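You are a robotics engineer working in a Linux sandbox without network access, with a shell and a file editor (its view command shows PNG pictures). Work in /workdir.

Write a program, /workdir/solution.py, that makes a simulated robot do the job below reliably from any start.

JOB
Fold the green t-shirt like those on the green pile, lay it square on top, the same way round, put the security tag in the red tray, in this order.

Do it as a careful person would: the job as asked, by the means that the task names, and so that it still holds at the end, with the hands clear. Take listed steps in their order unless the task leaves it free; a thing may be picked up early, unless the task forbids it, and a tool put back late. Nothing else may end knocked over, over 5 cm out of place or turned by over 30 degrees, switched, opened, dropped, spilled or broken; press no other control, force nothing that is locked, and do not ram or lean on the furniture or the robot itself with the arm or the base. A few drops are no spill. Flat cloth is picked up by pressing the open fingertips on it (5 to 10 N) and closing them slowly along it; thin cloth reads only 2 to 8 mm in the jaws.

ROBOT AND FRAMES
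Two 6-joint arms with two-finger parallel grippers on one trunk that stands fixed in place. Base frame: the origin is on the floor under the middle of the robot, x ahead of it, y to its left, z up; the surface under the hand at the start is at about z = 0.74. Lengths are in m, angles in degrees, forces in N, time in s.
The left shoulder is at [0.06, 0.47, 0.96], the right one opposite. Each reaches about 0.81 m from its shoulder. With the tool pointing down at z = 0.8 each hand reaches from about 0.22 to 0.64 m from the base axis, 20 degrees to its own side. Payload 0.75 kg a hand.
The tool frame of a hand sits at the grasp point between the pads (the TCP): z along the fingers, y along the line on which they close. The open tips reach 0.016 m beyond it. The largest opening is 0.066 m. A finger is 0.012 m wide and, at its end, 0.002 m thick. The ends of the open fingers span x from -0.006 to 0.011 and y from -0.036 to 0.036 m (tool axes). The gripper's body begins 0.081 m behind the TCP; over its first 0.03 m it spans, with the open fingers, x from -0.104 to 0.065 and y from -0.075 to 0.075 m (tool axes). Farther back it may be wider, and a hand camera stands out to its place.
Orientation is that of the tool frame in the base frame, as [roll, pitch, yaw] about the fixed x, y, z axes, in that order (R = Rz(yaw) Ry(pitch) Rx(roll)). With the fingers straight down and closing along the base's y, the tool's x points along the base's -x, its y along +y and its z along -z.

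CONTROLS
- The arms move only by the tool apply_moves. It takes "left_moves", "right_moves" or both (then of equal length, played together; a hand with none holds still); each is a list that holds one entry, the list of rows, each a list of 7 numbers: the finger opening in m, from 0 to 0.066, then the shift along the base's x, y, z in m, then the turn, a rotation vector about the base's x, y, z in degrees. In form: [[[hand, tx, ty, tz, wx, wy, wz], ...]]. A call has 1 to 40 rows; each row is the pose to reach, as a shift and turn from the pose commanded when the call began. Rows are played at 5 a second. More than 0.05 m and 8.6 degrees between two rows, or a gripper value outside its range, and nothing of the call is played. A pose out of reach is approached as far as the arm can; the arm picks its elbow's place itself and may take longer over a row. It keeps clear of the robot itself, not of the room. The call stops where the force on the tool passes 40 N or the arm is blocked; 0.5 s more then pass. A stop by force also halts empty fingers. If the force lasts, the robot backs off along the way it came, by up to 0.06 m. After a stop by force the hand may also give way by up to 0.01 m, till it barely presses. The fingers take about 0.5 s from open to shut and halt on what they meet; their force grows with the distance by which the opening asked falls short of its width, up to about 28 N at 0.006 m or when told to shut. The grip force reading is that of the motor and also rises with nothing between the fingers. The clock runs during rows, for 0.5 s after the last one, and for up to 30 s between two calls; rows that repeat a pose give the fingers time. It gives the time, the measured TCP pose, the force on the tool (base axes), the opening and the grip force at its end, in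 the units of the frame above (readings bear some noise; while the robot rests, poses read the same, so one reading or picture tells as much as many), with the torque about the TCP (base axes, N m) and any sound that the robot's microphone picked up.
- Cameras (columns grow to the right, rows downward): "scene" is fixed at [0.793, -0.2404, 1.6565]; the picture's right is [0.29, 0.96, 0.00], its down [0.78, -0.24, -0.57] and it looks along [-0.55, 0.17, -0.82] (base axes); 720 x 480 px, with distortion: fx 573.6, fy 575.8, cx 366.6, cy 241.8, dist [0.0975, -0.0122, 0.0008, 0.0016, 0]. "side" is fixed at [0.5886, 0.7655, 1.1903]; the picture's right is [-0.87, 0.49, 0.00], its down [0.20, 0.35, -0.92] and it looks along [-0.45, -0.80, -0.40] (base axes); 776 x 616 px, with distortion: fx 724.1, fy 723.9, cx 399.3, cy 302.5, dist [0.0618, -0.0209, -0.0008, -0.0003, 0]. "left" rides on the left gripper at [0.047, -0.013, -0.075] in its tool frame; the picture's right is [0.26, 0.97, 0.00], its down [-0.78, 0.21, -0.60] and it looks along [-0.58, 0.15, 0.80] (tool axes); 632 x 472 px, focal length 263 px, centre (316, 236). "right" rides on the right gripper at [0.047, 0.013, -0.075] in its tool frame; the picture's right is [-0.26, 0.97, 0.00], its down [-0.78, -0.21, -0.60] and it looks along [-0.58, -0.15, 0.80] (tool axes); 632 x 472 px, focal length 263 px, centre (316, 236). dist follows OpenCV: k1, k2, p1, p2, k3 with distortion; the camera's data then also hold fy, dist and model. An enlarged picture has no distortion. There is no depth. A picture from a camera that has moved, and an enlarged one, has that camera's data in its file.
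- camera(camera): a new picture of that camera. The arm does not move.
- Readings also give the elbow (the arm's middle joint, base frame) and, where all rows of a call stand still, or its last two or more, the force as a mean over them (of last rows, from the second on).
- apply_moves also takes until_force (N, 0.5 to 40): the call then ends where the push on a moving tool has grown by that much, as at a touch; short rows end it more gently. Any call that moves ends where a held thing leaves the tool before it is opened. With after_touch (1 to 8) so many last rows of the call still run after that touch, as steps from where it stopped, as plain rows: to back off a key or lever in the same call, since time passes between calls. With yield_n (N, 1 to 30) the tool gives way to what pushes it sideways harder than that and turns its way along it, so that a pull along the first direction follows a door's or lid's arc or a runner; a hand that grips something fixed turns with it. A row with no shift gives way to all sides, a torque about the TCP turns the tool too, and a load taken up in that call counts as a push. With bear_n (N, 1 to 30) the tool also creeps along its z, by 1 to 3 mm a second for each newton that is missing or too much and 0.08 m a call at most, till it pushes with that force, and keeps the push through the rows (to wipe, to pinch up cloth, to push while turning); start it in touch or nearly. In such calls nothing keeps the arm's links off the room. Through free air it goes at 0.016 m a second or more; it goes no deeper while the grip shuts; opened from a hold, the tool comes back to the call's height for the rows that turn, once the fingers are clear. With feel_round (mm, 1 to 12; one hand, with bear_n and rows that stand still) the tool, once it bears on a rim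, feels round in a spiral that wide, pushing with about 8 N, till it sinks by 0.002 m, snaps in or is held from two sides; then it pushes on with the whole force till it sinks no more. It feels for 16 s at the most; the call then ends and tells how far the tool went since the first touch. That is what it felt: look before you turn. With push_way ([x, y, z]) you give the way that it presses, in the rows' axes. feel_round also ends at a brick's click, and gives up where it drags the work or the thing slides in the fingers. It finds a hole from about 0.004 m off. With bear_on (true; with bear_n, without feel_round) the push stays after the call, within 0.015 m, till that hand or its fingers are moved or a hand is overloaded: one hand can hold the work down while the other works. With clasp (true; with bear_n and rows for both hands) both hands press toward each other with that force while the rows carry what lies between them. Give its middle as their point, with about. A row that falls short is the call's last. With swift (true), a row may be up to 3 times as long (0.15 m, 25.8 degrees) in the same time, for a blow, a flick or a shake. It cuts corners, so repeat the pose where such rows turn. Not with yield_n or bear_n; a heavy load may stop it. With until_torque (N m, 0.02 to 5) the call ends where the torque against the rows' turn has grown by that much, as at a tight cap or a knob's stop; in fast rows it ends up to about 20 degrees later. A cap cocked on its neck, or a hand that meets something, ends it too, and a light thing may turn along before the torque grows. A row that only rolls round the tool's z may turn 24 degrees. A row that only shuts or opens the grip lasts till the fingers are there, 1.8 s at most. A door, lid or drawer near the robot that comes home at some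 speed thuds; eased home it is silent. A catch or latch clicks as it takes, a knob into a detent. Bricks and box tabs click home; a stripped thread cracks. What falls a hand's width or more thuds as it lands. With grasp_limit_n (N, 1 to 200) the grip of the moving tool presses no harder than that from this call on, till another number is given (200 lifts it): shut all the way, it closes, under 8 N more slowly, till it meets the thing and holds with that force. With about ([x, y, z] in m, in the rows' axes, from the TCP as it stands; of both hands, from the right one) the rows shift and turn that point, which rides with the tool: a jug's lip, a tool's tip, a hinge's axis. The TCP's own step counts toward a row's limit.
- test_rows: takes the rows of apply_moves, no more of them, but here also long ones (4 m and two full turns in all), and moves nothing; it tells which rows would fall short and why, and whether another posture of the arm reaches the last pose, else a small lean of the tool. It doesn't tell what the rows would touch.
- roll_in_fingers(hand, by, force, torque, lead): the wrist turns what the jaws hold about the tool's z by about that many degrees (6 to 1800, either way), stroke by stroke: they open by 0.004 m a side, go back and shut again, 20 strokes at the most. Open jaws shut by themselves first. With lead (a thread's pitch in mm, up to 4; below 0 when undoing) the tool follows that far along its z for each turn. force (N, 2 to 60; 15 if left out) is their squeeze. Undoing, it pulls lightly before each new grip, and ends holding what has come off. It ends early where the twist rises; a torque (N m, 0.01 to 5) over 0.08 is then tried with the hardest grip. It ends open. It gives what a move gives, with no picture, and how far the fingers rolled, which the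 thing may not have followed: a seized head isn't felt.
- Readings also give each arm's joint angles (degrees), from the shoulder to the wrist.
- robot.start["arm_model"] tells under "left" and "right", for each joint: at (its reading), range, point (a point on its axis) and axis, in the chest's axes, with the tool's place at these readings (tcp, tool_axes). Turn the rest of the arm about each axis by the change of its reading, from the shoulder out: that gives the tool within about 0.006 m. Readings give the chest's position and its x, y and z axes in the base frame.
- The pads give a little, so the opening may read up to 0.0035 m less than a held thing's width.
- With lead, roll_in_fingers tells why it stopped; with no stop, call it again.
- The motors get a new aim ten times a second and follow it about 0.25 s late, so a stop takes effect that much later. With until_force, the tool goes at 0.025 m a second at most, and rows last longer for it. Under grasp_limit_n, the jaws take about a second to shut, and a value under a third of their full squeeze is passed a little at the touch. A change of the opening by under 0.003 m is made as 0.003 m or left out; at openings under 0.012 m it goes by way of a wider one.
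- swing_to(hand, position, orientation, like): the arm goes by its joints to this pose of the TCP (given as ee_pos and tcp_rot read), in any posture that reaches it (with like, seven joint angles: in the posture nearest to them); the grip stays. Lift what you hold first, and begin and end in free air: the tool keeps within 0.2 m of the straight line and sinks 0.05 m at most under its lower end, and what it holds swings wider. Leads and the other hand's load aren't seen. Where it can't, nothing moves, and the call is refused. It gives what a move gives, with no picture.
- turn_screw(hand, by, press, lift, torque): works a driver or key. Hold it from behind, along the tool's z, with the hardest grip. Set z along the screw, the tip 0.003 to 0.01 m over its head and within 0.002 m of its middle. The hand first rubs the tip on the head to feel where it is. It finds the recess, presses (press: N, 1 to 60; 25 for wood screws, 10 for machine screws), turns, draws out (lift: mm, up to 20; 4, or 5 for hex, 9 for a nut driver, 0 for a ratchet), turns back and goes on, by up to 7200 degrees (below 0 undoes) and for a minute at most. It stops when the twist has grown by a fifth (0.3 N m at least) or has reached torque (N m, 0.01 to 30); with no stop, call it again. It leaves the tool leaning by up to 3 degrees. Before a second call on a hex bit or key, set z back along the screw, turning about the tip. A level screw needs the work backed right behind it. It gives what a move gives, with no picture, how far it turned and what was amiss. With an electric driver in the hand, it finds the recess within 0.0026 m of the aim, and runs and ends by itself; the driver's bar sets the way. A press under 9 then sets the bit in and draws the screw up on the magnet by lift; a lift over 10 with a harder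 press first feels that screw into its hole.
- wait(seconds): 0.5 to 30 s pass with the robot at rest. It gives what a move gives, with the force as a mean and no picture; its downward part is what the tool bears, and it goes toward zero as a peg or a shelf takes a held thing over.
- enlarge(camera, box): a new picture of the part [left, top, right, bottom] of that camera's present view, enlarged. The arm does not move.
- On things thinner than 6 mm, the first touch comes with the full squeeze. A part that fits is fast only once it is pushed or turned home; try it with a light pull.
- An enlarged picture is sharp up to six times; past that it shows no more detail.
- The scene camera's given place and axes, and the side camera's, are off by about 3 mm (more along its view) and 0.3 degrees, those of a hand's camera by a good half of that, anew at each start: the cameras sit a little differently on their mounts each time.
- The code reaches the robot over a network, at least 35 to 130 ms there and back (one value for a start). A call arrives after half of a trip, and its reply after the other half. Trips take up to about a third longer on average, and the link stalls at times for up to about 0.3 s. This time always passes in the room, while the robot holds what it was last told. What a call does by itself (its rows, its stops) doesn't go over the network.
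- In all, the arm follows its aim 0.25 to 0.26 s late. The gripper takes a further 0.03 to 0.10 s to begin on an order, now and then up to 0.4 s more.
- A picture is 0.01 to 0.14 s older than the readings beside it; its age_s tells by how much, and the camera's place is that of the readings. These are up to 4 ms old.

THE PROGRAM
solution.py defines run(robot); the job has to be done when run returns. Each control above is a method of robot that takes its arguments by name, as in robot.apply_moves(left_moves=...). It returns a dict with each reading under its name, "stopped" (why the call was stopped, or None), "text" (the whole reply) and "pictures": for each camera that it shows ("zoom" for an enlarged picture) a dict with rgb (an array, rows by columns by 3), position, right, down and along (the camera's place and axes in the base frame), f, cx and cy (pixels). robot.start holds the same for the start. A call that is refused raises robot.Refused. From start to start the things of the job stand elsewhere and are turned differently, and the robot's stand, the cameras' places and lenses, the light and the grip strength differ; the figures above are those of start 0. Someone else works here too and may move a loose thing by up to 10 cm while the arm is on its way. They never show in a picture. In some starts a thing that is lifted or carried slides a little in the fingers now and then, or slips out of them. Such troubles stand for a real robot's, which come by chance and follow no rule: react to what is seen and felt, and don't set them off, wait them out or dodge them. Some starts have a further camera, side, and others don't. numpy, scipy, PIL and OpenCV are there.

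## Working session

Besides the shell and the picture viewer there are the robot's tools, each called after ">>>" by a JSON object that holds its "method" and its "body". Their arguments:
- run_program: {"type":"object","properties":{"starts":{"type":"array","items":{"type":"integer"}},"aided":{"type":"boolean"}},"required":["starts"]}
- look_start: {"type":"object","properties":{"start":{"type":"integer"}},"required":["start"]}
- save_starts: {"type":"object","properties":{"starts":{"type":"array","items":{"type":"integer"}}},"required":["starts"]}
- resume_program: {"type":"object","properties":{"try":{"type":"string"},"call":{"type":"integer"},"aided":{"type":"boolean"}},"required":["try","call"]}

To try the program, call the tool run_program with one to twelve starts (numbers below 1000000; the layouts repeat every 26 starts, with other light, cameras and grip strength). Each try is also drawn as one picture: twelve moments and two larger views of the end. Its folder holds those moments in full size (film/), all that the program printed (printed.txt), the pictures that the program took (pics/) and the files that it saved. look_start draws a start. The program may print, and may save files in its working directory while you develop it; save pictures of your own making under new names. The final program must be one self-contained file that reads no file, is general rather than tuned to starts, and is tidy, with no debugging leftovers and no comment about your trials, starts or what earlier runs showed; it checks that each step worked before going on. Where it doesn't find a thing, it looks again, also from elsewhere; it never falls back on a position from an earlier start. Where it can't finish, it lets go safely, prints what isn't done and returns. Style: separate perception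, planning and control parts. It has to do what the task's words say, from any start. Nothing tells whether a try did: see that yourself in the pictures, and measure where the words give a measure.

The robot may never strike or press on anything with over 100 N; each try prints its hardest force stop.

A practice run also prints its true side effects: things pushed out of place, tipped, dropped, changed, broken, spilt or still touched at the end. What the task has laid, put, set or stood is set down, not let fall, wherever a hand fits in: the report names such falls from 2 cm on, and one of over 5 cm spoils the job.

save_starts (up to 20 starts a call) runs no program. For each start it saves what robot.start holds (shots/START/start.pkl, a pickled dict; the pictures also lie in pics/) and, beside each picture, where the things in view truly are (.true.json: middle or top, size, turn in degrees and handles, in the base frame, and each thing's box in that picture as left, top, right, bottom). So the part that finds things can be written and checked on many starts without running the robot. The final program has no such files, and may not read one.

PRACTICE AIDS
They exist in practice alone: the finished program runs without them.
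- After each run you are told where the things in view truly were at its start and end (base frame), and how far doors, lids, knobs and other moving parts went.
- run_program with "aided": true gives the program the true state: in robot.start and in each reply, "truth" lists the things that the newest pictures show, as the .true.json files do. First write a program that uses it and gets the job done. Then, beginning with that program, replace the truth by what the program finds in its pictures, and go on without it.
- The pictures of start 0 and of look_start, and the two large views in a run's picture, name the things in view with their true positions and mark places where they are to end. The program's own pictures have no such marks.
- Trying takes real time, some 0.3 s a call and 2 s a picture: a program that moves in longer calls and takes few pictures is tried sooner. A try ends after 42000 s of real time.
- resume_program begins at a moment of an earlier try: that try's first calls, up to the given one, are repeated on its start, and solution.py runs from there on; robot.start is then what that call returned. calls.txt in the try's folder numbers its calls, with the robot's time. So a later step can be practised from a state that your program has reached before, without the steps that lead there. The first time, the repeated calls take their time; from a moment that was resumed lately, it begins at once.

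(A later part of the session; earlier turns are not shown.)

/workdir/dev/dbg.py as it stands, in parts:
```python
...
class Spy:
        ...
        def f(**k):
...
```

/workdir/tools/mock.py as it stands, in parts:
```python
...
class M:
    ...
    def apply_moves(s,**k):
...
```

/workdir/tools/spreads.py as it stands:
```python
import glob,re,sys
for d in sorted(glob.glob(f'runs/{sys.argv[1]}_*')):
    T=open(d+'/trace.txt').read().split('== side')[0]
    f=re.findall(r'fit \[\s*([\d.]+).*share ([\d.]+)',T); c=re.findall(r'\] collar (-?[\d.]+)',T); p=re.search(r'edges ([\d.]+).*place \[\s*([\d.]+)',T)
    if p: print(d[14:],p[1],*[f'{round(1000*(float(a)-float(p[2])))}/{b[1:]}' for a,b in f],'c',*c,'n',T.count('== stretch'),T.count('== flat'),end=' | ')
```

>>> {"method": "run_program", "body": {"starts": [130,132,133,134,135,138,140,141,142,146,147,148], "aided": true}}

```text
start 130: the program ran to its end; ended at 511 s after 304 calls; force stops 0; side effects: none; picture: runs/024_start130/film.png
truly, at the start (base frame, m): green t-shirt middle [0.485, 0.009, 0.768], its own corners (two of the hem, then the upper outer ends) [[0.538, -0.048, 0.742], [0.448, -0.013, 0.741], [0.547, 0.069, 0.741], [0.531, 0.026, 0.777]], the middle of its top edge [0.521, 0.034, 0.769], 22% lying open; security tag middle [0.309, -0.449, 0.751], turned 12.0 degrees; red tray top [0.339, 0.314, 0.744], turned 105.0 degrees; folded green t-shirt middle [0.516, -0.397, 0.792], turned -78.0 degrees; folded green t-shirt middle [0.522, -0.399, 0.771], turned -77.0 degrees; folded green t-shirt middle [0.527, -0.391, 0.75], turned -79.0 degrees; red tray middle [0.339, 0.314, 0.755], turned -75.0 degrees
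truly, at the end (base frame, m): green t-shirt middle [0.476, -0.401, 0.816], its own corners (two of the hem, then the upper outer ends) [[0.538, -0.343, 0.809], [0.551, -0.448, 0.818], [0.52, -0.345, 0.823], [0.511, -0.374, 0.807]], the middle of its top edge [0.599, -0.367, 0.804], 29% lying open; security tag middle [0.343, 0.315, 0.755], turned 44.0 degrees; red tray top [0.343, 0.315, 0.744], turned 105.0 degrees; folded green t-shirt middle [0.498, -0.405, 0.792], turned -79.0 degrees; red tray middle [0.343, 0.315, 0.755], turned -75.0 degrees; folded green t-shirt middle [0.504, -0.4, 0.771], turned -77.0 degrees; folded green t-shirt middle [0.507, -0.392, 0.75], turned -78.0 degrees

start 132: the program ran to its end; ended at 603 s after 376 calls; force stops 0; side effects: none; picture: runs/024_start132/film.png
truly, at the start (base frame, m): green t-shirt middle [0.466, -0.165, 0.768], its own corners (two of the hem, then the upper outer ends) [[0.532, -0.205, 0.742], [0.437, -0.196, 0.741], [0.51, -0.089, 0.741], [0.506, -0.135, 0.776]], the middle of its top edge [0.494, -0.13, 0.769], 22% lying open; security tag middle [0.322, -0.432, 0.751], turned 81.0 degrees; red tray top [0.49, 0.141, 0.744], turned 120.0 degrees; red tray middle [0.49, 0.141, 0.755], turned -60.0 degrees; folded green t-shirt middle [0.567, -0.529, 0.792], turned -106.0 degrees; folded green t-shirt middle [0.567, -0.541, 0.771], turned -105.0 degrees; folded green t-shirt middle [0.574, -0.535, 0.75], turned -107.0 degrees
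truly, at the end (base frame, m): green t-shirt middle [0.531, -0.519, 0.817], its own corners (two of the hem, then the upper outer ends) [[0.643, -0.476, 0.814], [0.555, -0.615, 0.805], [0.587, -0.506, 0.823], [0.585, -0.524, 0.807]], the middle of its top edge [0.644, -0.558, 0.804], 28% lying open; security tag middle [0.493, 0.136, 0.755], turned 79.0 degrees; red tray top [0.495, 0.143, 0.744], turned 58.0 degrees; folded green t-shirt middle [0.549, -0.529, 0.792], turned -109.0 degrees; folded green t-shirt middle [0.55, -0.534, 0.771], turned -107.0 degrees; folded green t-shirt middle [0.55, -0.524, 0.75], turned -108.0 degrees

start 133: the program ran to its end; ended at 535 s after 329 calls; force stops 0; side effects: none; picture: runs/024_start133/film.png
truly, at the start (base frame, m): green t-shirt middle [0.411, -0.118, 0.768], its own corners (two of the hem, then the upper outer ends) [[0.479, -0.155, 0.742], [0.383, -0.15, 0.741], [0.453, -0.041, 0.741], [0.45, -0.087, 0.776]], the middle of its top edge [0.438, -0.082, 0.769], 22% lying open; security tag middle [0.325, -0.407, 0.751], turned 148.0 degrees; red tray top [0.354, 0.108, 0.744], turned 69.0 degrees; red tray middle [0.354, 0.108, 0.755], turned -111.0 degrees; folded green t-shirt middle [0.504, -0.589, 0.792], turned -76.0 degrees; folded green t-shirt middle [0.51, -0.592, 0.771], turned -74.0 degrees; folded green t-shirt middle [0.514, -0.583, 0.75], turned -77.0 degrees
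truly, at the end (base frame, m): green t-shirt middle [0.473, -0.582, 0.818], its own corners (two of the hem, then the upper outer ends) [[0.546, -0.513, 0.807], [0.528, -0.637, 0.807], [0.515, -0.54, 0.821], [0.514, -0.524, 0.813]], the middle of its top edge [0.598, -0.574, 0.804], 28% lying open; security tag middle [0.36, 0.109, 0.755], turned 146.0 degrees; red tray top [0.357, 0.107, 0.744], turned 69.0 degrees; folded green t-shirt middle [0.496, -0.578, 0.792], turned -81.0 degrees; folded green t-shirt middle [0.504, -0.573, 0.771], turned -79.0 degrees; folded green t-shirt middle [0.508, -0.567, 0.75], turned -81.0 degrees; red tray middle [0.357, 0.107, 0.755], turned -111.0 degrees

start 134: the program ran to its end; ended at 573 s after 355 calls; force stops 0; side effects: none; picture: runs/024_start134/film.png
truly, at the start (base frame, m): green t-shirt middle [0.431, -0.163, 0.768], its own corners (two of the hem, then the upper outer ends) [[0.469, -0.231, 0.742], [0.391, -0.175, 0.741], [0.507, -0.12, 0.741], [0.481, -0.157, 0.777]], the middle of its top edge [0.473, -0.147, 0.769], 22% lying open; security tag middle [0.274, -0.598, 0.751], turned 174.0 degrees; red tray top [0.476, 0.201, 0.744], turned 64.0 degrees; folded green t-shirt middle [0.489, -0.501, 0.792], turned -76.0 degrees; folded green t-shirt middle [0.495, -0.504, 0.771], turned -75.0 degrees; folded green t-shirt middle [0.499, -0.495, 0.75], turned -77.0 degrees; red tray middle [0.476, 0.201, 0.755], turned -116.0 degrees
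truly, at the end (base frame, m): green t-shirt middle [0.461, -0.499, 0.817], its own corners (two of the hem, then the upper outer ends) [[0.543, -0.434, 0.812], [0.536, -0.547, 0.818], [0.477, -0.46, 0.824], [0.496, -0.451, 0.817]], the middle of its top edge [0.582, -0.474, 0.804], 28% lying open; security tag middle [0.478, 0.193, 0.755], turned -111.0 degrees; red tray top [0.479, 0.197, 0.744], turned 64.0 degrees; folded green t-shirt middle [0.476, -0.501, 0.792], turned -80.0 degrees; folded green t-shirt middle [0.484, -0.497, 0.771], turned -78.0 degrees; folded green t-shirt middle [0.488, -0.489, 0.75], turned -80.0 degrees; red tray middle [0.479, 0.197, 0.755], turned -116.0 degrees

start 135: the program ran to its end; ended at 551 s after 351 calls; force stops 0; side effects: none; picture: runs/024_start135/film.png
truly, at the start (base frame, m): green t-shirt middle [0.514, -0.091, 0.768], its own corners (two of the hem, then the upper outer ends) [[0.576, -0.138, 0.742], [0.482, -0.119, 0.741], [0.565, -0.021, 0.741], [0.557, -0.066, 0.776]], the middle of its top edge [0.545, -0.06, 0.769], 22% lying open; security tag middle [0.303, -0.31, 0.751], turned -161.0 degrees; red tray top [0.417, 0.186, 0.744], turned 83.0 degrees; red tray middle [0.417, 0.186, 0.755], turned -97.0 degrees; folded green t-shirt middle [0.561, -0.52, 0.792], turned -102.0 degrees; folded green t-shirt middle [0.563, -0.534, 0.771], turned -101.0 degrees; folded green t-shirt middle [0.569, -0.527, 0.75], turned -104.0 degrees
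truly, at the end (base frame, m): green t-shirt middle [0.533, -0.514, 0.817], its own corners (two of the hem, then the upper outer ends) [[0.642, -0.429, 0.807], [0.593, -0.557, 0.809], [0.568, -0.512, 0.807], [0.586, -0.45, 0.82]], the middle of its top edge [0.645, -0.558, 0.804], 29% lying open; security tag middle [0.423, 0.179, 0.755], turned -157.0 degrees; red tray top [0.42, 0.186, 0.744], turned 83.0 degrees; folded green t-shirt middle [0.547, -0.512, 0.792], turned -102.0 degrees; folded green t-shirt middle [0.549, -0.521, 0.771], turned -100.0 degrees; red tray middle [0.42, 0.186, 0.755], turned -97.0 degrees; folded green t-shirt middle [0.554, -0.516, 0.75], turned -101.0 degrees

start 138: the program ran to its end; ended at 508 s after 302 calls; force stops 0; side effects: none; picture: runs/024_start138/film.png
truly, at the start (base frame, m): green t-shirt middle [0.489, 0.224, 0.768], its own corners (two of the hem, then the upper outer ends) [[0.527, 0.156, 0.742], [0.449, 0.212, 0.741], [0.565, 0.268, 0.741], [0.539, 0.23, 0.776]], the middle of its top edge [0.531, 0.24, 0.769], 22% lying open; security tag middle [0.478, -0.378, 0.751], turned -50.0 degrees; red tray top [0.498, 0.406, 0.744], turned 112.0 degrees; folded green t-shirt middle [0.531, -0.17, 0.792], turned -99.0 degrees; folded green t-shirt middle [0.533, -0.183, 0.771], turned -98.0 degrees; folded green t-shirt middle [0.539, -0.179, 0.75], turned -100.0 degrees; red tray middle [0.498, 0.406, 0.755], turned -68.0 degrees
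truly, at the end (base frame, m): green t-shirt middle [0.518, -0.156, 0.816], its own corners (two of the hem, then the upper outer ends) [[0.594, -0.064, 0.813], [0.56, -0.199, 0.81], [0.579, -0.14, 0.808], [0.536, -0.116, 0.822]], the middle of its top edge [0.649, -0.177, 0.804], 32% lying open; security tag middle [0.501, 0.399, 0.755], turned -19.0 degrees; red tray top [0.498, 0.406, 0.744], turned 112.0 degrees; red tray middle [0.498, 0.406, 0.755], turned -68.0 degrees; folded green t-shirt middle [0.539, -0.153, 0.792], turned -93.0 degrees; folded green t-shirt middle [0.534, -0.164, 0.771], turned -93.0 degrees
Not done: lay it square on the pile

start 140: the program ran to its end; ended at 544 s after 319 calls; force stops 0; side effects: none; picture: runs/024_start140/film.png
truly, at the start (base frame, m): green t-shirt middle [0.393, 0.035, 0.768], its own corners (two of the hem, then the upper outer ends) [[0.451, -0.017, 0.742], [0.359, 0.01, 0.741], [0.45, 0.101, 0.741], [0.438, 0.057, 0.777]], the middle of its top edge [0.427, 0.064, 0.769], 22% lying open; security tag middle [0.298, -0.203, 0.751], turned 24.0 degrees; red tray top [0.419, 0.318, 0.744], turned 60.0 degrees; red tray middle [0.419, 0.318, 0.755], turned -120.0 degrees; folded green t-shirt middle [0.503, -0.312, 0.792], turned -69.0 degrees; folded green t-shirt middle [0.509, -0.319, 0.771], turned -68.0 degrees; folded green t-shirt middle [0.513, -0.31, 0.75], turned -71.0 degrees
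truly, at the end (base frame, m): green t-shirt middle [0.46, -0.321, 0.82], its own corners (two of the hem, then the upper outer ends) [[0.525, -0.252, 0.807], [0.526, -0.368, 0.809], [0.5, -0.267, 0.829], [0.474, -0.256, 0.823]], the middle of its top edge [0.585, -0.304, 0.804], 27% lying open; security tag middle [0.423, 0.307, 0.755], turned 9.0 degrees; red tray top [0.425, 0.315, 0.744], turned 60.0 degrees; folded green t-shirt middle [0.489, -0.319, 0.792], turned -73.0 degrees; folded green t-shirt middle [0.493, -0.322, 0.771], turned -71.0 degrees; red tray middle [0.425, 0.315, 0.755], turned -120.0 degrees; folded green t-shirt middle [0.496, -0.313, 0.75], turned -73.0 degrees

start 141: the program ran to its end; ended at 529 s after 327 calls; force stops 0; side effects: none; picture: runs/024_start141/film.png
truly, at the start (base frame, m): green t-shirt middle [0.515, -0.09, 0.768], its own corners (two of the hem, then the upper outer ends) [[0.562, -0.152, 0.742], [0.476, -0.108, 0.741], [0.584, -0.037, 0.741], [0.563, -0.078, 0.777]], the middle of its top edge [0.554, -0.069, 0.769], 22% lying open; security tag middle [0.329, -0.282, 0.751], turned -108.0 degrees; red tray top [0.39, 0.236, 0.744], turned 113.0 degrees; red tray middle [0.39, 0.236, 0.755], turned -67.0 degrees
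truly, at the end (base frame, m): green t-shirt middle [0.599, -0.382, 0.817], its own corners (two of the hem, then the upper outer ends) [[0.651, -0.297, 0.807], [0.671, -0.44, 0.811], [0.645, -0.344, 0.819], [0.615, -0.316, 0.816]], the middle of its top edge [0.727, -0.354, 0.804], 31% lying open; security tag middle [0.397, 0.238, 0.755], turned -106.0 degrees; red tray top [0.399, 0.235, 0.744], turned 113.0 degrees; red tray middle [0.399, 0.235, 0.755], turned -67.0 degrees; folded green t-shirt middle [0.629, -0.375, 0.792], turned -72.0 degrees; folded green t-shirt middle [0.63, -0.377, 0.771], turned -70.0 degrees; folded green t-shirt middle [0.632, -0.369, 0.75], turned -72.0 degrees

start 142: the program ran to its end; ended at 919 s after 531 calls; force stops 0; side effects: none; picture: runs/024_start142/film.png
truly, at the start (base frame, m): green t-shirt middle [0.549, 0.164, 0.768], its own corners (two of the hem, then the upper outer ends) [[0.62, 0.132, 0.742], [0.524, 0.13, 0.741], [0.584, 0.244, 0.741], [0.586, 0.198, 0.776]], the middle of its top edge [0.573, 0.201, 0.769], 22% lying open; security tag middle [0.458, -0.169, 0.751], turned 28.0 degrees; red tray top [0.464, 0.42, 0.744], turned 76.0 degrees; red tray middle [0.464, 0.42, 0.755], turned -104.0 degrees; folded green t-shirt middle [0.554, -0.339, 0.792], turned -72.0 degrees; folded green t-shirt middle [0.56, -0.345, 0.771], turned -71.0 degrees; folded green t-shirt middle [0.563, -0.335, 0.75], turned -74.0 degrees
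truly, at the end (base frame, m): green t-shirt middle [0.496, -0.347, 0.816], its own corners (two of the hem, then the upper outer ends) [[0.532, -0.273, 0.805], [0.538, -0.39, 0.811], [0.559, -0.302, 0.814], [0.534, -0.286, 0.808]], the middle of its top edge [0.633, -0.319, 0.804], 30% lying open; security tag middle [0.463, 0.415, 0.755], turned 26.0 degrees; red tray top [0.464, 0.42, 0.744], turned 76.0 degrees; red tray middle [0.464, 0.42, 0.755], turned -104.0 degrees; folded green t-shirt middle [0.537, -0.344, 0.792], turned -73.0 degrees; folded green t-shirt middle [0.541, -0.345, 0.771], turned -71.0 degrees; folded green t-shirt middle [0.543, -0.336, 0.75], turned -73.0 degrees
Not done: lay it square on the pile

start 146: the program ran to its end; ended at 518 s after 313 calls; force stops 0; side effects: none; picture: runs/024_start146/film.png
truly, at the start (base frame, m): green t-shirt middle [0.461, 0.154, 0.768], its own corners (two of the hem, then the upper outer ends) [[0.509, 0.093, 0.742], [0.423, 0.135, 0.741], [0.528, 0.209, 0.741], [0.509, 0.167, 0.777]], the middle of its top edge [0.499, 0.176, 0.769], 22% lying open; security tag middle [0.35, -0.375, 0.751], turned 173.0 degrees; red tray top [0.382, 0.363, 0.744], turned 63.0 degrees; folded green t-shirt middle [0.422, -0.182, 0.792], turned -101.0 degrees; folded green t-shirt middle [0.424, -0.197, 0.771], turned -100.0 degrees; folded green t-shirt middle [0.43, -0.19, 0.75], turned -103.0 degrees; red tray middle [0.382, 0.363, 0.755], turned -117.0 degrees
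truly, at the end (base frame, m): green t-shirt middle [0.387, -0.187, 0.817], its own corners (two of the hem, then the upper outer ends) [[0.483, -0.12, 0.814], [0.437, -0.226, 0.807], [0.46, -0.195, 0.817], [0.435, -0.135, 0.815]], the middle of its top edge [0.513, -0.197, 0.804], 28% lying open; security tag middle [0.381, 0.363, 0.755], turned 51.0 degrees; red tray top [0.385, 0.361, 0.744], turned 64.0 degrees; red tray middle [0.385, 0.361, 0.755], turned -116.0 degrees; folded green t-shirt middle [0.418, -0.193, 0.792], turned -92.0 degrees; folded green t-shirt middle [0.425, -0.194, 0.771], turned -89.0 degrees; folded green t-shirt middle [0.428, -0.189, 0.75], turned -91.0 degrees

start 147: the program ran to its end; ended at 950 s after 579 calls; force stops 2, the hardest at 50 N; side effects: none; picture: runs/024_start147/film.png
truly, at the start (base frame, m): green t-shirt middle [0.553, -0.184, 0.768], its own corners (two of the hem, then the upper outer ends) [[0.581, -0.257, 0.742], [0.511, -0.191, 0.741], [0.634, -0.152, 0.741], [0.603, -0.185, 0.777]], the middle of its top edge [0.597, -0.174, 0.769], 22% lying open; security tag middle [0.327, -0.4, 0.751], turned 85.0 degrees; red tray top [0.412, 0.147, 0.744], turned 61.0 degrees; red tray middle [0.412, 0.147, 0.755], turned -119.0 degrees
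truly, at the end (base frame, m): green t-shirt middle [0.561, -0.626, 0.819], its own corners (two of the hem, then the upper outer ends) [[0.634, -0.533, 0.813], [0.651, -0.669, 0.81], [0.617, -0.64, 0.822], [0.58, -0.554, 0.823]], the middle of its top edge [0.67, -0.591, 0.804], 27% lying open; security tag middle [0.418, 0.139, 0.755], turned 85.0 degrees; red tray top [0.416, 0.147, 0.744], turned 61.0 degrees; red tray middle [0.416, 0.147, 0.755], turned -119.0 degrees; folded green t-shirt middle [0.575, -0.626, 0.792], turned -68.0 degrees

start 148: the program ran to its end; ended at 1491 s after 802 calls; force stops 0; side effects: gt stock was pushed out of place; picture: runs/024_start148/film.png
truly, at the start (base frame, m): green t-shirt middle [0.373, 0.032, 0.768], its own corners (two of the hem, then the upper outer ends) [[0.418, -0.032, 0.742], [0.334, 0.016, 0.741], [0.444, 0.083, 0.741], [0.422, 0.043, 0.777]], the middle of its top edge [0.413, 0.052, 0.769], 22% lying open; security tag middle [0.314, -0.277, 0.751], turned 151.0 degrees; red tray top [0.455, 0.27, 0.744], turned 51.0 degrees; red tray middle [0.455, 0.27, 0.755], turned -129.0 degrees; folded green t-shirt middle [0.395, -0.454, 0.792], turned -84.0 degrees; folded green t-shirt middle [0.401, -0.455, 0.771], turned -83.0 degrees; folded green t-shirt middle [0.406, -0.45, 0.75], turned -85.0 degrees
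truly, at the end (base frame, m): green t-shirt middle [0.381, -0.456, 0.819], its own corners (two of the hem, then the upper outer ends) [[0.462, -0.396, 0.809], [0.422, -0.511, 0.815], [0.433, -0.444, 0.832], [0.411, -0.458, 0.807]], the middle of its top edge [0.505, -0.462, 0.804], 30% lying open; security tag middle [0.455, 0.268, 0.755], turned 132.0 degrees; red tray top [0.458, 0.269, 0.744], turned 52.0 degrees; folded green t-shirt middle [0.401, -0.451, 0.792], turned -90.0 degrees; folded green t-shirt middle [0.416, -0.448, 0.75], turned -90.0 degrees; red tray middle [0.458, 0.269, 0.755], turned -128.0 degrees
```

```bash
cd /workdir; python3 tools/corn.py 024; python3 tools/onpile.py 024 first 250; grep -h TEXT runs/024*/trace.txt | head -3 | cut -c1-450;  grep -E "LETGO|STOP" runs/024*/trace.txt | cut -c15-170; python3 tools/spreads.py 024
```

```text
130 strip -412,-25 -422,24 pack 217,170 -79,13 -71,-63 hands 148,67,213 154,-67,212 hang 133,26,48 137,-56,50 n 167,21,4 laid 51,53 44,-52 n [106, 18]
132 strip -447,-58 -414,11 pack 214,185 -108,30 -57,-102 hands 150,73,214 155,-63,210 hang 127,55,24 139,-94,63 n 156,22,10 laid 70,81 37,-73 n [101, 19]
133 strip -440,-30 -409,24 pack 224,173 -97,27 -59,-67 hands 150,73,217 156,-68,225 hang 131,41,42 141,-51,60 n 171,-8,10 laid 59,54 20,-65 n [102, -35]
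134 strip -424,-11 -416,3 pack 212,172 -99,20 -63,-53 hands 151,69,208 154,-66,212 hang 134,46,23 151,-42,43 n 165,16,4 laid 77,55 50,-55 n [108, 8]
135 strip -448,-38 -416,16 pack 218,176 -111,32 -77,-56 hands 153,73,210 156,-73,209 hang 147,59,13 153,-26,39 n 179,4,3 laid 73,100 53,-34 n [104, -25]
138 strip -442,-65 -430,16 pack 229,180 -83,50 -61,-26 hands 150,74,228 153,-71,225 hang 125,53,49 153,-34,67 n 172,3,8 laid 49,92 22,-44 n [110, -16]
140 strip -414,-14 -421,12 pack 217,177 -79,6 -53,-64 hands 151,73,214 153,-71,207 hang 142,27,36 147,-69,74 n 181,-11,10 laid 53,55 19,-56 n [95, -13]
141 strip -430,-55 -420,22 pack 221,182 -86,31 -71,-65 hands 151,71,217 156,-74,220 hang 133,40,44 138,-78,56 n 172,-23,11 laid 44,69 20,-73 n [99, -8]
142 strip -407,-29 -419,28 pack 231,177 -69,39 -43,-51 hands 150,74,226 157,-71,233 hang 141,39,66 146,-32,85 n 171,-12,11 laid 15,69 -12,-44 n [100, -3]
146 strip -442,-53 -405,18 pack 221,175 -103,25 -70,-25 hands 149,69,212 155,-66,223 hang 126,34,24 127,-40,69 n 170,-8,12 laid 62,76 21,-32 n [96, -1]
147 strip -413,-25 -402,24 pack 213,185 -105,22 -88,-38 hands 153,77,204 153,-71,213 hang 139,39,10 139,-77,37 n 173,-6,7 laid 90,63 55,-69 n [101, -4]
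148 strip -411,-37 -413,9 pack 218,180 -72,16 -68,-28 hands 151,71,215 157,-75,221 hang 147,33,33 148,-54,50 n 175,-11,7 laid 63,55 21,-59 n [104, -12]
[125 204s 1149r] TEXT left hand out of reach, approached as far as the arm can: row 3 (row 3: joint 3 at its end (1 is at the shoulder); short by 0.019 m and 7.0 degrees) left joints allow a turn about the tool's z of: [120.0, -230.0] right joints allow a turn about the tool's z of: [230.0, -110.0]
[138 226s 1267r] TEXT right hand out of reach, approached as far as the arm can: row 8 (row 8: the arm is stretched; short by 0.015 m and 6.0 degrees) left joints allow a turn about the tool's z of: [150.0, -190.0] right joints allow a turn about the tool's z of: [200.0, -150.0]
[82 129s 728r] TEXT left hand out of reach, approached as far as the arm can: row 1 (row 1: joint 2 at its end (1 is at the shoulder); short by 0.03 m and 0.0 degrees) left joints allow a turn about the tool's z of: [140.0, -200.0] right joints allow a turn about the tool's z of: [180.0, -160.0]
132/trace.txt:[40 58s 127r] LETGO <run_path>.Trouble: the left hand closed on nothing
132/trace.txt:[286 484s 2900r] STOP apply_moves stopped in row 5 (left hand): the held thing left the tool; the commanded pose is now the measured one
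132/trace.txt:[286 484s 2900r] LETGO ow 5 (left hand): the held thing left the tool; the commanded pose is now the measured one
142/trace.txt:[175 275s 1650r] LETGO <run_path>.Trouble: a thing to be slid is out of reach
142/trace.txt:[275 476s 3251r] LETGO <run_path>.Trouble: the shirt could not be pinched
147/trace.txt:[263 418s 2837r] LETGO <run_path>.Trouble: the shirt did not fold in half
147/trace.txt:[269 427s 2842r] STOP apply_moves stopped in row 4 (left hand): the force on the tool passed its limit at 50 N (the readings are from after th
147/trace.txt:[269 427s 2842r] LETGO at 50 N (the readings are from after the stop); the commanded pose is now the measured one
147/trace.txt:[270 429s 2844r] LETGO at 50 N (the readings are from after the stop); the commanded pose is now the measured one
147/trace.txt:[388 641s 4132r] STOP apply_moves stopped in row 9 (right hand): the force on the tool passed its limit at 40 N (the readings are from after t
147/trace.txt:[388 641s 4132r] LETGO e from after the stop) (hand on the other arm); the commanded pose is now the measured one
148/trace.txt:[163 277s 1579r] LETGO <run_path>.Trouble: the sides did not fold in
148/trace.txt:[389 730s 4718r] LETGO <run_path>.Trouble: the shirt did not spread
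130 0.232 -5/.974 c 0.012 n 1 1 | 132 0.276 2/.977 c 0.009 n 1 1 | 133 0.238 -8/.981 c 0.009 n 1 1 | 134 0.23 -13/.99 c 0.011 n 1 1 | 135 0.234 -4/.994 c 0.013 n 1 1 | 138 0.276 4/.994 c 0.011 n 1 1 | 140 0.23 -5/.986 c 0.015 n 1 1 | 141 0.272 -11/.98 c 0.009 n 1 1 | 142 0.32 -3/.981 c 0.011 n 1 1 | 146 0.228 -3/.983 -9/.985 c 0.005 0.01 n 1 2 | 147 0.274 -10/.986 -10/.994 c 0.005 0.009 n 2 2 | 148 0.23 3/.982 c 0.016 n 1 1 | 
```

View /workdir/view/a.png

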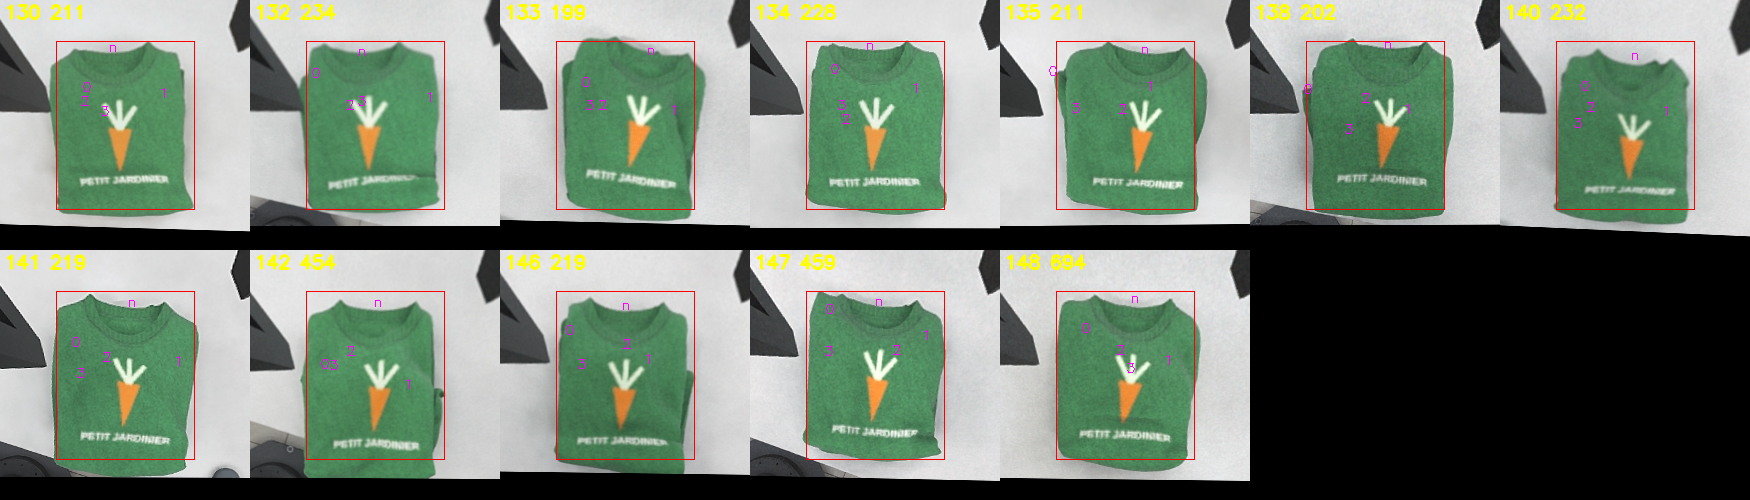

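```bash
cd /workdir && python3 tools/seq.py 024_start148,024_start147,024_start142 135 ; t(){ grep -vE "^ +own" runs/024_start$1/trace.txt | awk -v a=$2 -v b=$3 '{n=substr($1,2)+0} n>=a&&n<=b' | grep -vE "\] (seen|reach|  true|JUDGE)" | cut -c1-${4:-150}; }; t 148 100 163; echo; t 142 150 176
```

```text
[100 179s 1084r] pinch left [0.595 0.189 0.74 ] -2 5
[102 182s 1116r] pinched True l[0.593 0.185 0.745] w4.1/24 Fz9.3 r[ 0.33  -0.396  1.066] w66.0/0 Fz2.1 
[103 186s 1152r] carried l[0.589 0.01  0.753] w4.1/23 Fz3.6 r[ 0.33  -0.396  1.066] w66.0/0 Fz2.5 
[105 190s 1176r] FAR left [ 0.02  -0.033 -0.027] [0.49 0.2  1.09]
[111 194s 1181r] fit [ 0.705  0.004 -2.055] share 0.808
[114 200s 1186r] pinch right [ 0.573 -0.155  0.74 ] -2 5
[116 209s 1268r] pinched True l[0.33  0.4   1.069] w66.0/0 Fz3.3 r[ 0.574 -0.151  0.744] w8.5/2 Fz8.5 
[117 211s 1297r] carried l[0.33  0.4   1.069] w66.0/0 Fz3.0 r[ 0.575 -0.015  0.757] w3.4/17 Fz-0.3 
[124 218s 1325r] fit [ 0.703  0.005 -2.017] share 0.64
[128 225s 1330r] pinch right [ 0.587 -0.031  0.74 ] 28 30
[130 229s 1371r] pinched True l[0.322 0.407 1.068] w66.0/0 Fz2.9 r[ 0.591 -0.028  0.751] w1.7/17 Fz7.5 
[131 231s 1391r] carried l[0.322 0.407 1.068] w66.0/0 Fz3.9 r[ 0.583 -0.021  0.76 ] w1.7/17 Fz1.6 
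[138 238s 1422r] fit [ 0.704  0.005 -2.1  ] share 0.639
[141 245s 1426r] pinch left [0.318 0.141 0.74 ] -2 5
[143 249s 1455r] pinched True l[0.32  0.135 0.744] w4.8/14 Fz9.1 r[ 0.337 -0.387  1.061] w66.0/0 Fz2.7 
[144 250s 1473r] carried l[0.292 0.043 0.752] w4.1/23 Fz4.1 r[ 0.337 -0.387  1.061] w66.0/0 Fz2.8 
[146 256s 1491r] NOTE  row 15 (row 15: joint 5 at its end (1 is at the shoulder); short by 0.013 m and 3.0 degrees)
[151 258s 1495r] fit [ 0.704  0.005 -1.429] share 0.594
[153 263s 1498r] pinch right [ 0.308 -0.121  0.74 ] -1 5
[155 267s 1530r] pinched True l[0.326 0.395 1.063] w66.0/0 Fz3.1 r[ 0.306 -0.118  0.743] w3.1/22 Fz8.6 
[156 269s 1552r] carried l[0.326 0.395 1.063] w66.0/0 Fz2.8 r[ 0.291 -0.006  0.752] w3.1/22 Fz3.1 
[163 277s 1579r] fit [ 0.697  0.    -5.528] share 0.521
[163 277s 1579r] strip [ 0.697  0.005 -2.148] [0.168 0.17  0.166 0.168 0.159 0.157 0.156 0.148 0.13 ]
[163 277s 1579r] LETGO <run_path>.Trouble: the sides did not fold in

[150 239s 1447r] fit [0.77  0.011 0.073] share 0.554
[150 239s 1447r] strip [0.77  0.016 0.744] [0.169 0.167 0.165 0.165 0.167 0.167 0.167 0.167 0.165]
[150 239s 1447r] == half
[150 239s 1447r] strip [0.77  0.016 0.744] [0.169 0.167 0.165 0.165 0.167 0.167 0.167 0.167 0.165]
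[154 243s 1450r] pinch left [0.34  0.075 0.74 ] -89 25 right [ 0.35 -0.06  0.74] 91 25
[156 247s 1480r] pinched True l[0.339 0.074 0.746] w2.5/14 Fz8.4 r[ 0.351 -0.062  0.746] w2.9/16 Fz9.3 
[156 247s 1480r] strip [0.77  0.016 0.744] [0.169 0.167 0.165 0.165 0.167 0.167 0.167 0.167 0.165]
[157 253s 1546r] carried l[0.639 0.081 0.759] w2.5/13 Fz3.1 r[ 0.642 -0.056  0.758] w2.7/15 Fz3.4 
[164 259s 1590r] fit [0.695 0.008 1.136] share 0.336
[164 259s 1590r] box [ 0.579  0.008 -0.256] [0.218 0.172]
[164 259s 1590r] == turn
[164 259s 1590r] slide [ 0.579  0.008 -0.256] [  0.465   0.145 -38.   ] 0.752
[165 263s 1592r] NOTE s far as the arm can: row 14 (row 14: the arm is stretched; short by 0.024 m and 3.0 degrees)
[167 267s 1620r] NOTE n: row 8 (row 8: joint 2 at its end (1 is at the shoulder); short by 0.01 m and 4.0 degrees)
[168 268s 1642r] slid l[0.519 0.089 0.841] w65.5/0 Fz1.0 r[ 0.343 -0.377  1.051] w65.7/0 Fz1.6 
[169 272s 1644r] NOTE s far as the arm can: row 14 (row 14: the arm is stretched; short by 0.024 m and 6.0 degrees)
[172 273s 1646r] FAR left [ 0.01  -0.024 -0.043] [0.47 0.34 1.12]
[172 273s 1646r] FAR right [-0.008 -0.021 -0.047] [ 0.46 -0.05  1.13]
[175 275s 1650r] box [0.546 0.049 1.744] [0.219 0.177]
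[175 275s 1650r] slide [   0.546    0.049 -178.256] [  0.465   0.145 -38.   ] 0.752 151.47683140921328
[175 275s 1650r] LETGO <run_path>.Trouble: a thing to be slid is out of reach
```

View /workdir/view/a.png

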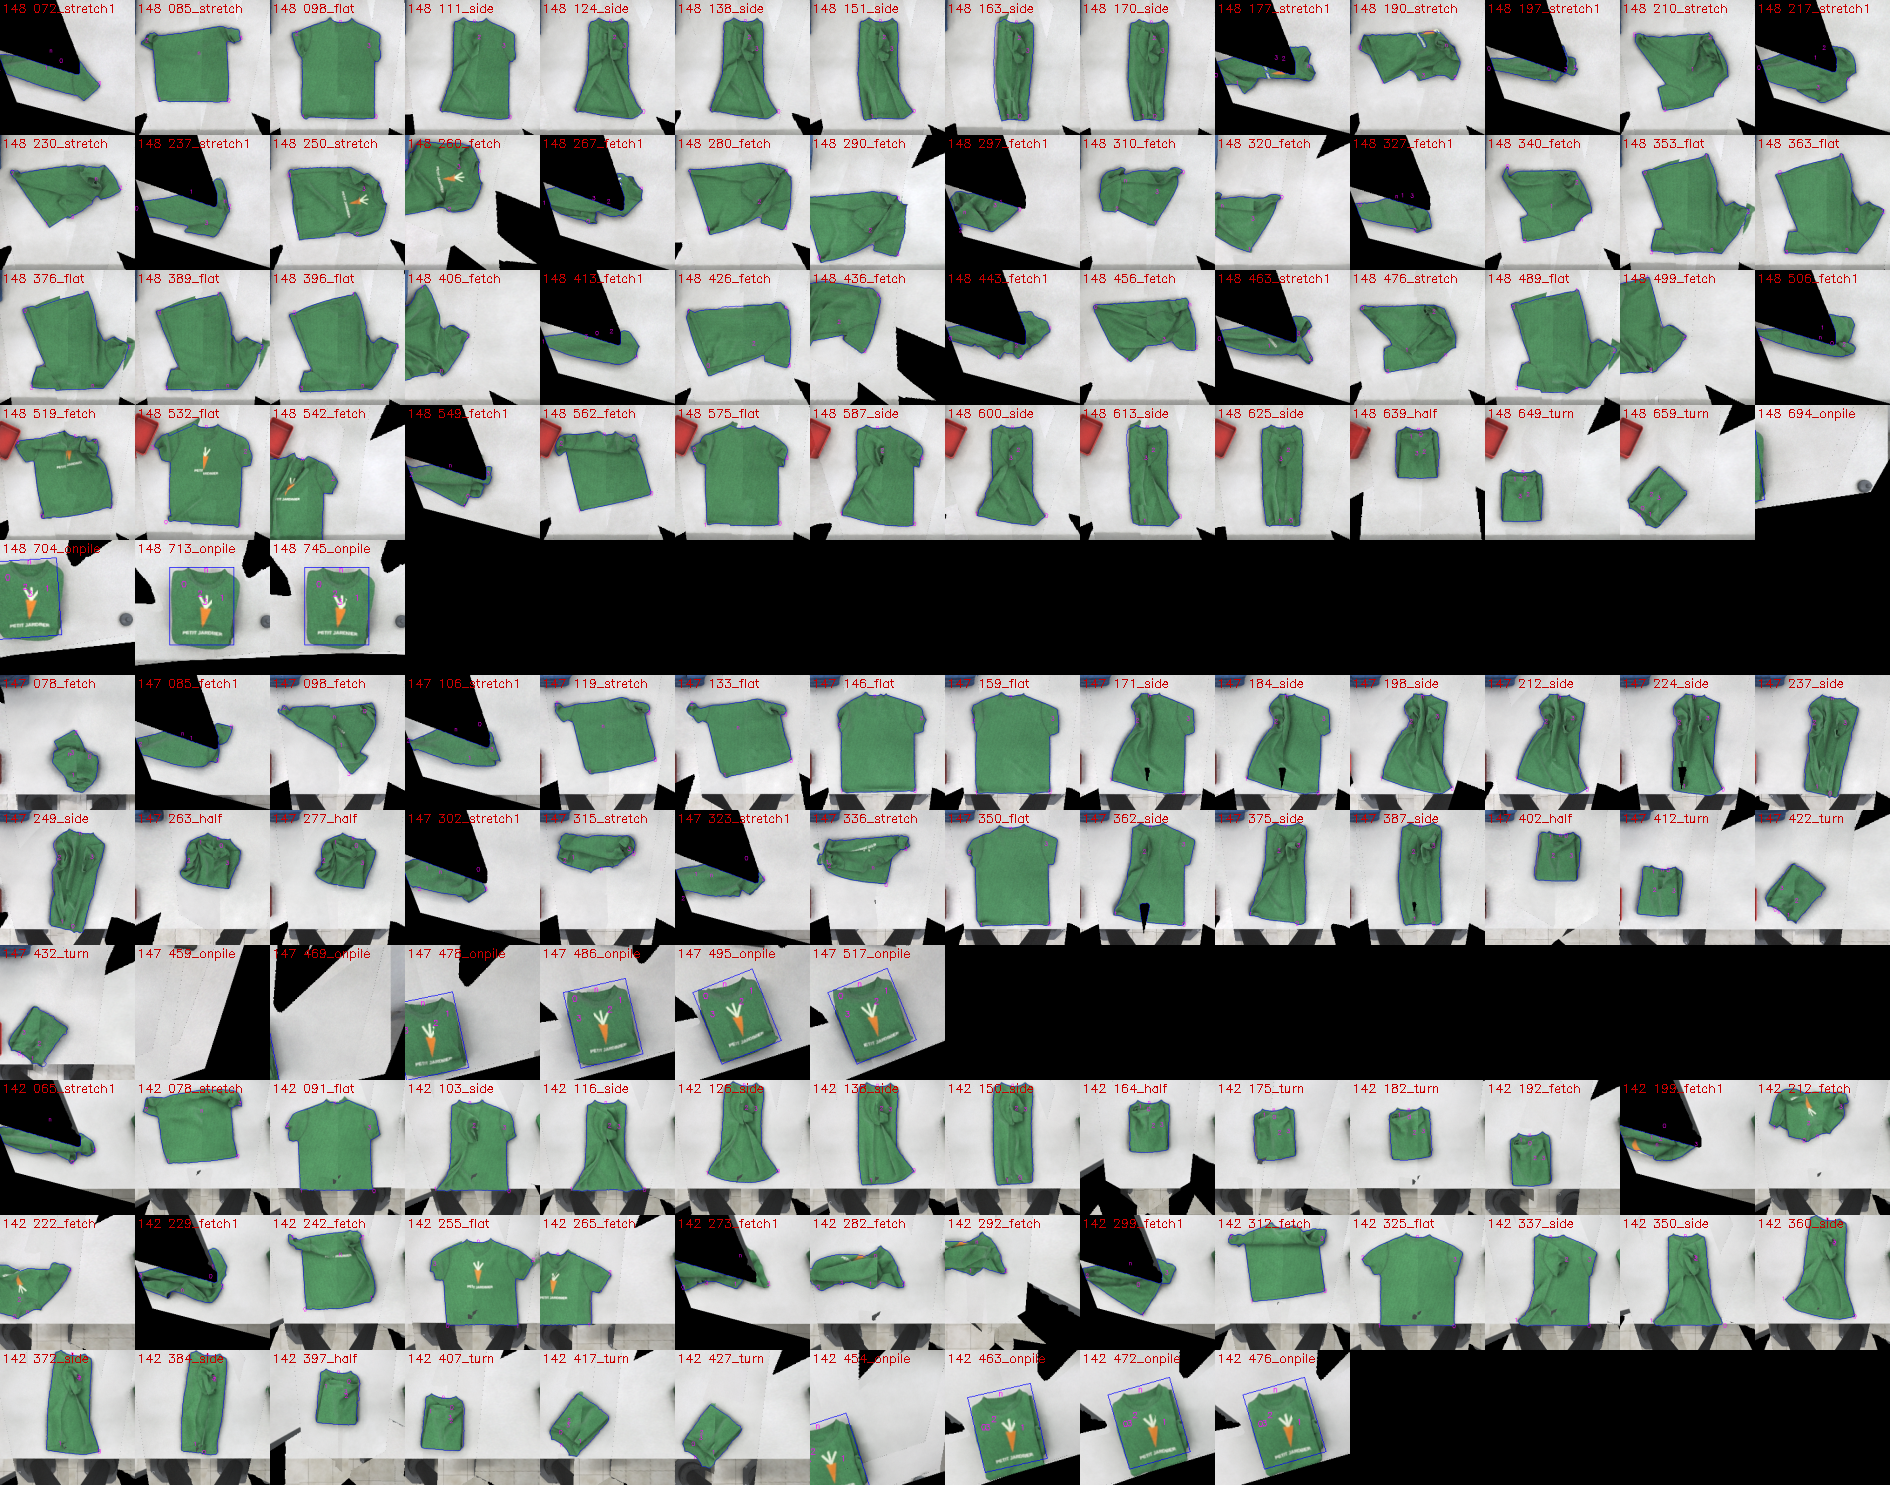

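```bash
cd /workdir && cat > solution.py <<'E'
import numpy as np
def run(robot):
    def go(tag,L=None,R=None):
        k={}
        if L is not None: k['left_moves']=[[[0.066,*map(float,p),0,0,0] for p in L]]
        if R is not None: k['right_moves']=[[[0.066,*map(float,p),0,0,0] for p in R]]
        s=robot.apply_moves(**k)
        print(tag,s['time_s'],np.round(s['left_ee_pos'],3),np.round(s['right_ee_pos'],3),s['stopped'],[l[:230] for l in s['text'].split('\n') if 'short' in l or 'reach' in l])
        return s
    s=go('still',[(0,0,0)]); print([k for k in s if not k.startswith(('left','right'))])
    out=[(0.03*i,0,0) for i in range(1,11)]
    go('out and back',out+out[-2::-1]+[(0,0,0)],[(0,-0.01*i,0) for i in range(1,21)])
    go('still',[(0,0,0)]*2)
    go('on 4',[(0.04,0,0)])
    go('on 4',[(0.04,0,0)])
    go('back 4',[(-0.04,0,0)]*2)
    go('back 4',[(-0.04,0,0)]*2)
    go('slow out and back',[(0.01*min(i,24-i),0,0) for i in range(1,25)])
    go('back 4',[(-0.04,0,0)]*2)
E
```

```text
(no output)
```

>>> {"method": "run_program", "body": {"starts": [0], "aided": true}}

```text
start 0: the program ran to its end; ended at 11 s after 9 calls; force stops 0; side effects: none; picture: runs/025_start0/film.png
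truly, at the start (base frame, m): green t-shirt middle [0.485, 0.009, 0.768], its own corners (two of the hem, then the upper outer ends) [[0.538, -0.048, 0.742], [0.448, -0.013, 0.741], [0.547, 0.069, 0.741], [0.531, 0.026, 0.777]], the middle of its top edge [0.521, 0.035, 0.769], 22% lying open; security tag middle [0.309, -0.448, 0.751], turned 12.0 degrees; red tray top [0.339, 0.314, 0.744], turned 105.0 degrees; red tray middle [0.339, 0.314, 0.755], turned -75.0 degrees; folded green t-shirt middle [0.516, -0.397, 0.792], turned -78.0 degrees
truly, at the end (base frame, m): green t-shirt middle [0.485, 0.009, 0.768], its own corners (two of the hem, then the upper outer ends) [[0.538, -0.048, 0.742], [0.448, -0.013, 0.741], [0.547, 0.069, 0.741], [0.531, 0.026, 0.777]], the middle of its top edge [0.521, 0.035, 0.769], 22% lying open; security tag middle [0.309, -0.448, 0.751], turned 12.0 degrees; red tray top [0.339, 0.314, 0.744], turned 105.0 degrees; red tray middle [0.339, 0.314, 0.755], turned -75.0 degrees; folded green t-shirt middle [0.516, -0.397, 0.792], turned -78.0 degrees; folded green t-shirt middle [0.523, -0.399, 0.771], turned -77.0 degrees; folded green t-shirt middle [0.527, -0.391, 0.75], turned -79.0 degrees
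still 0.8 [0.34  0.092 0.97 ] [ 0.308 -0.174  1.099] None []
['stopped', 'text', 'time_s', 'chest position', 'chest axes', 'truth', 'pictures']
out and back 2.6 [0.482 0.093 0.971] [ 0.309 -0.221  1.096] None ['left hand out of reach, approached as far as the arm can: row 5 (row 5: the arm is stretched; short by 0.008 m and 0.0 degrees)']
still 3.5 [0.482 0.093 0.97 ] [ 0.308 -0.221  1.096] None []
on 4 4.3 [0.482 0.093 0.969] [ 0.308 -0.221  1.096] None ['left hand out of reach, approached as far as the arm can: row 1 (row 1: the arm is stretched; short by 0.039 m and 0.0 degrees)']
on 4 5.0 [0.482 0.093 0.969] [ 0.308 -0.221  1.096] None ['left hand out of reach, approached as far as the arm can: row 1 (row 1: the arm is stretched; short by 0.041 m and 0.0 degrees)']
back 4 6.2 [0.442 0.092 0.956] [ 0.308 -0.221  1.096] None []
back 4 7.2 [0.401 0.092 0.96 ] [ 0.308 -0.221  1.096] None []
slow out and back 9.6 [0.482 0.094 0.974] [ 0.308 -0.222  1.096] None ['left hand out of reach, approached as far as the arm can: row 9 (row 9: the arm is stretched; short by 0.009 m and 0.0 degrees)']
back 4 10.7 [0.441 0.096 0.958] [ 0.308 -0.221  1.096] None []
```

```bash
cd /workdir && ls runs/024_start148/film; python3 - <<'E'
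import cv2,glob,numpy as np
fs=sorted(glob.glob('runs/024_start148/film/*'))
a=cv2.imread('runs/024_start148/pics/000_scene.png'); f=cv2.imread('runs/024_start148/film.png'); print(f.shape)
b=cv2.imread(sorted(glob.glob('runs/024_start148/pics/*_scene.png'))[-1])
cv2.imwrite('view/a.png',np.hstack([a,b]))
E
```

```text
00_0s.png
01_48s.png
02_109s.png
03_169s.png
04_237s.png
05_340s.png
06_533s.png
07_742s.png
08_913s.png
09_1074s.png
10_1298s.png
11_1491s.png
(1000, 1280, 3)
```

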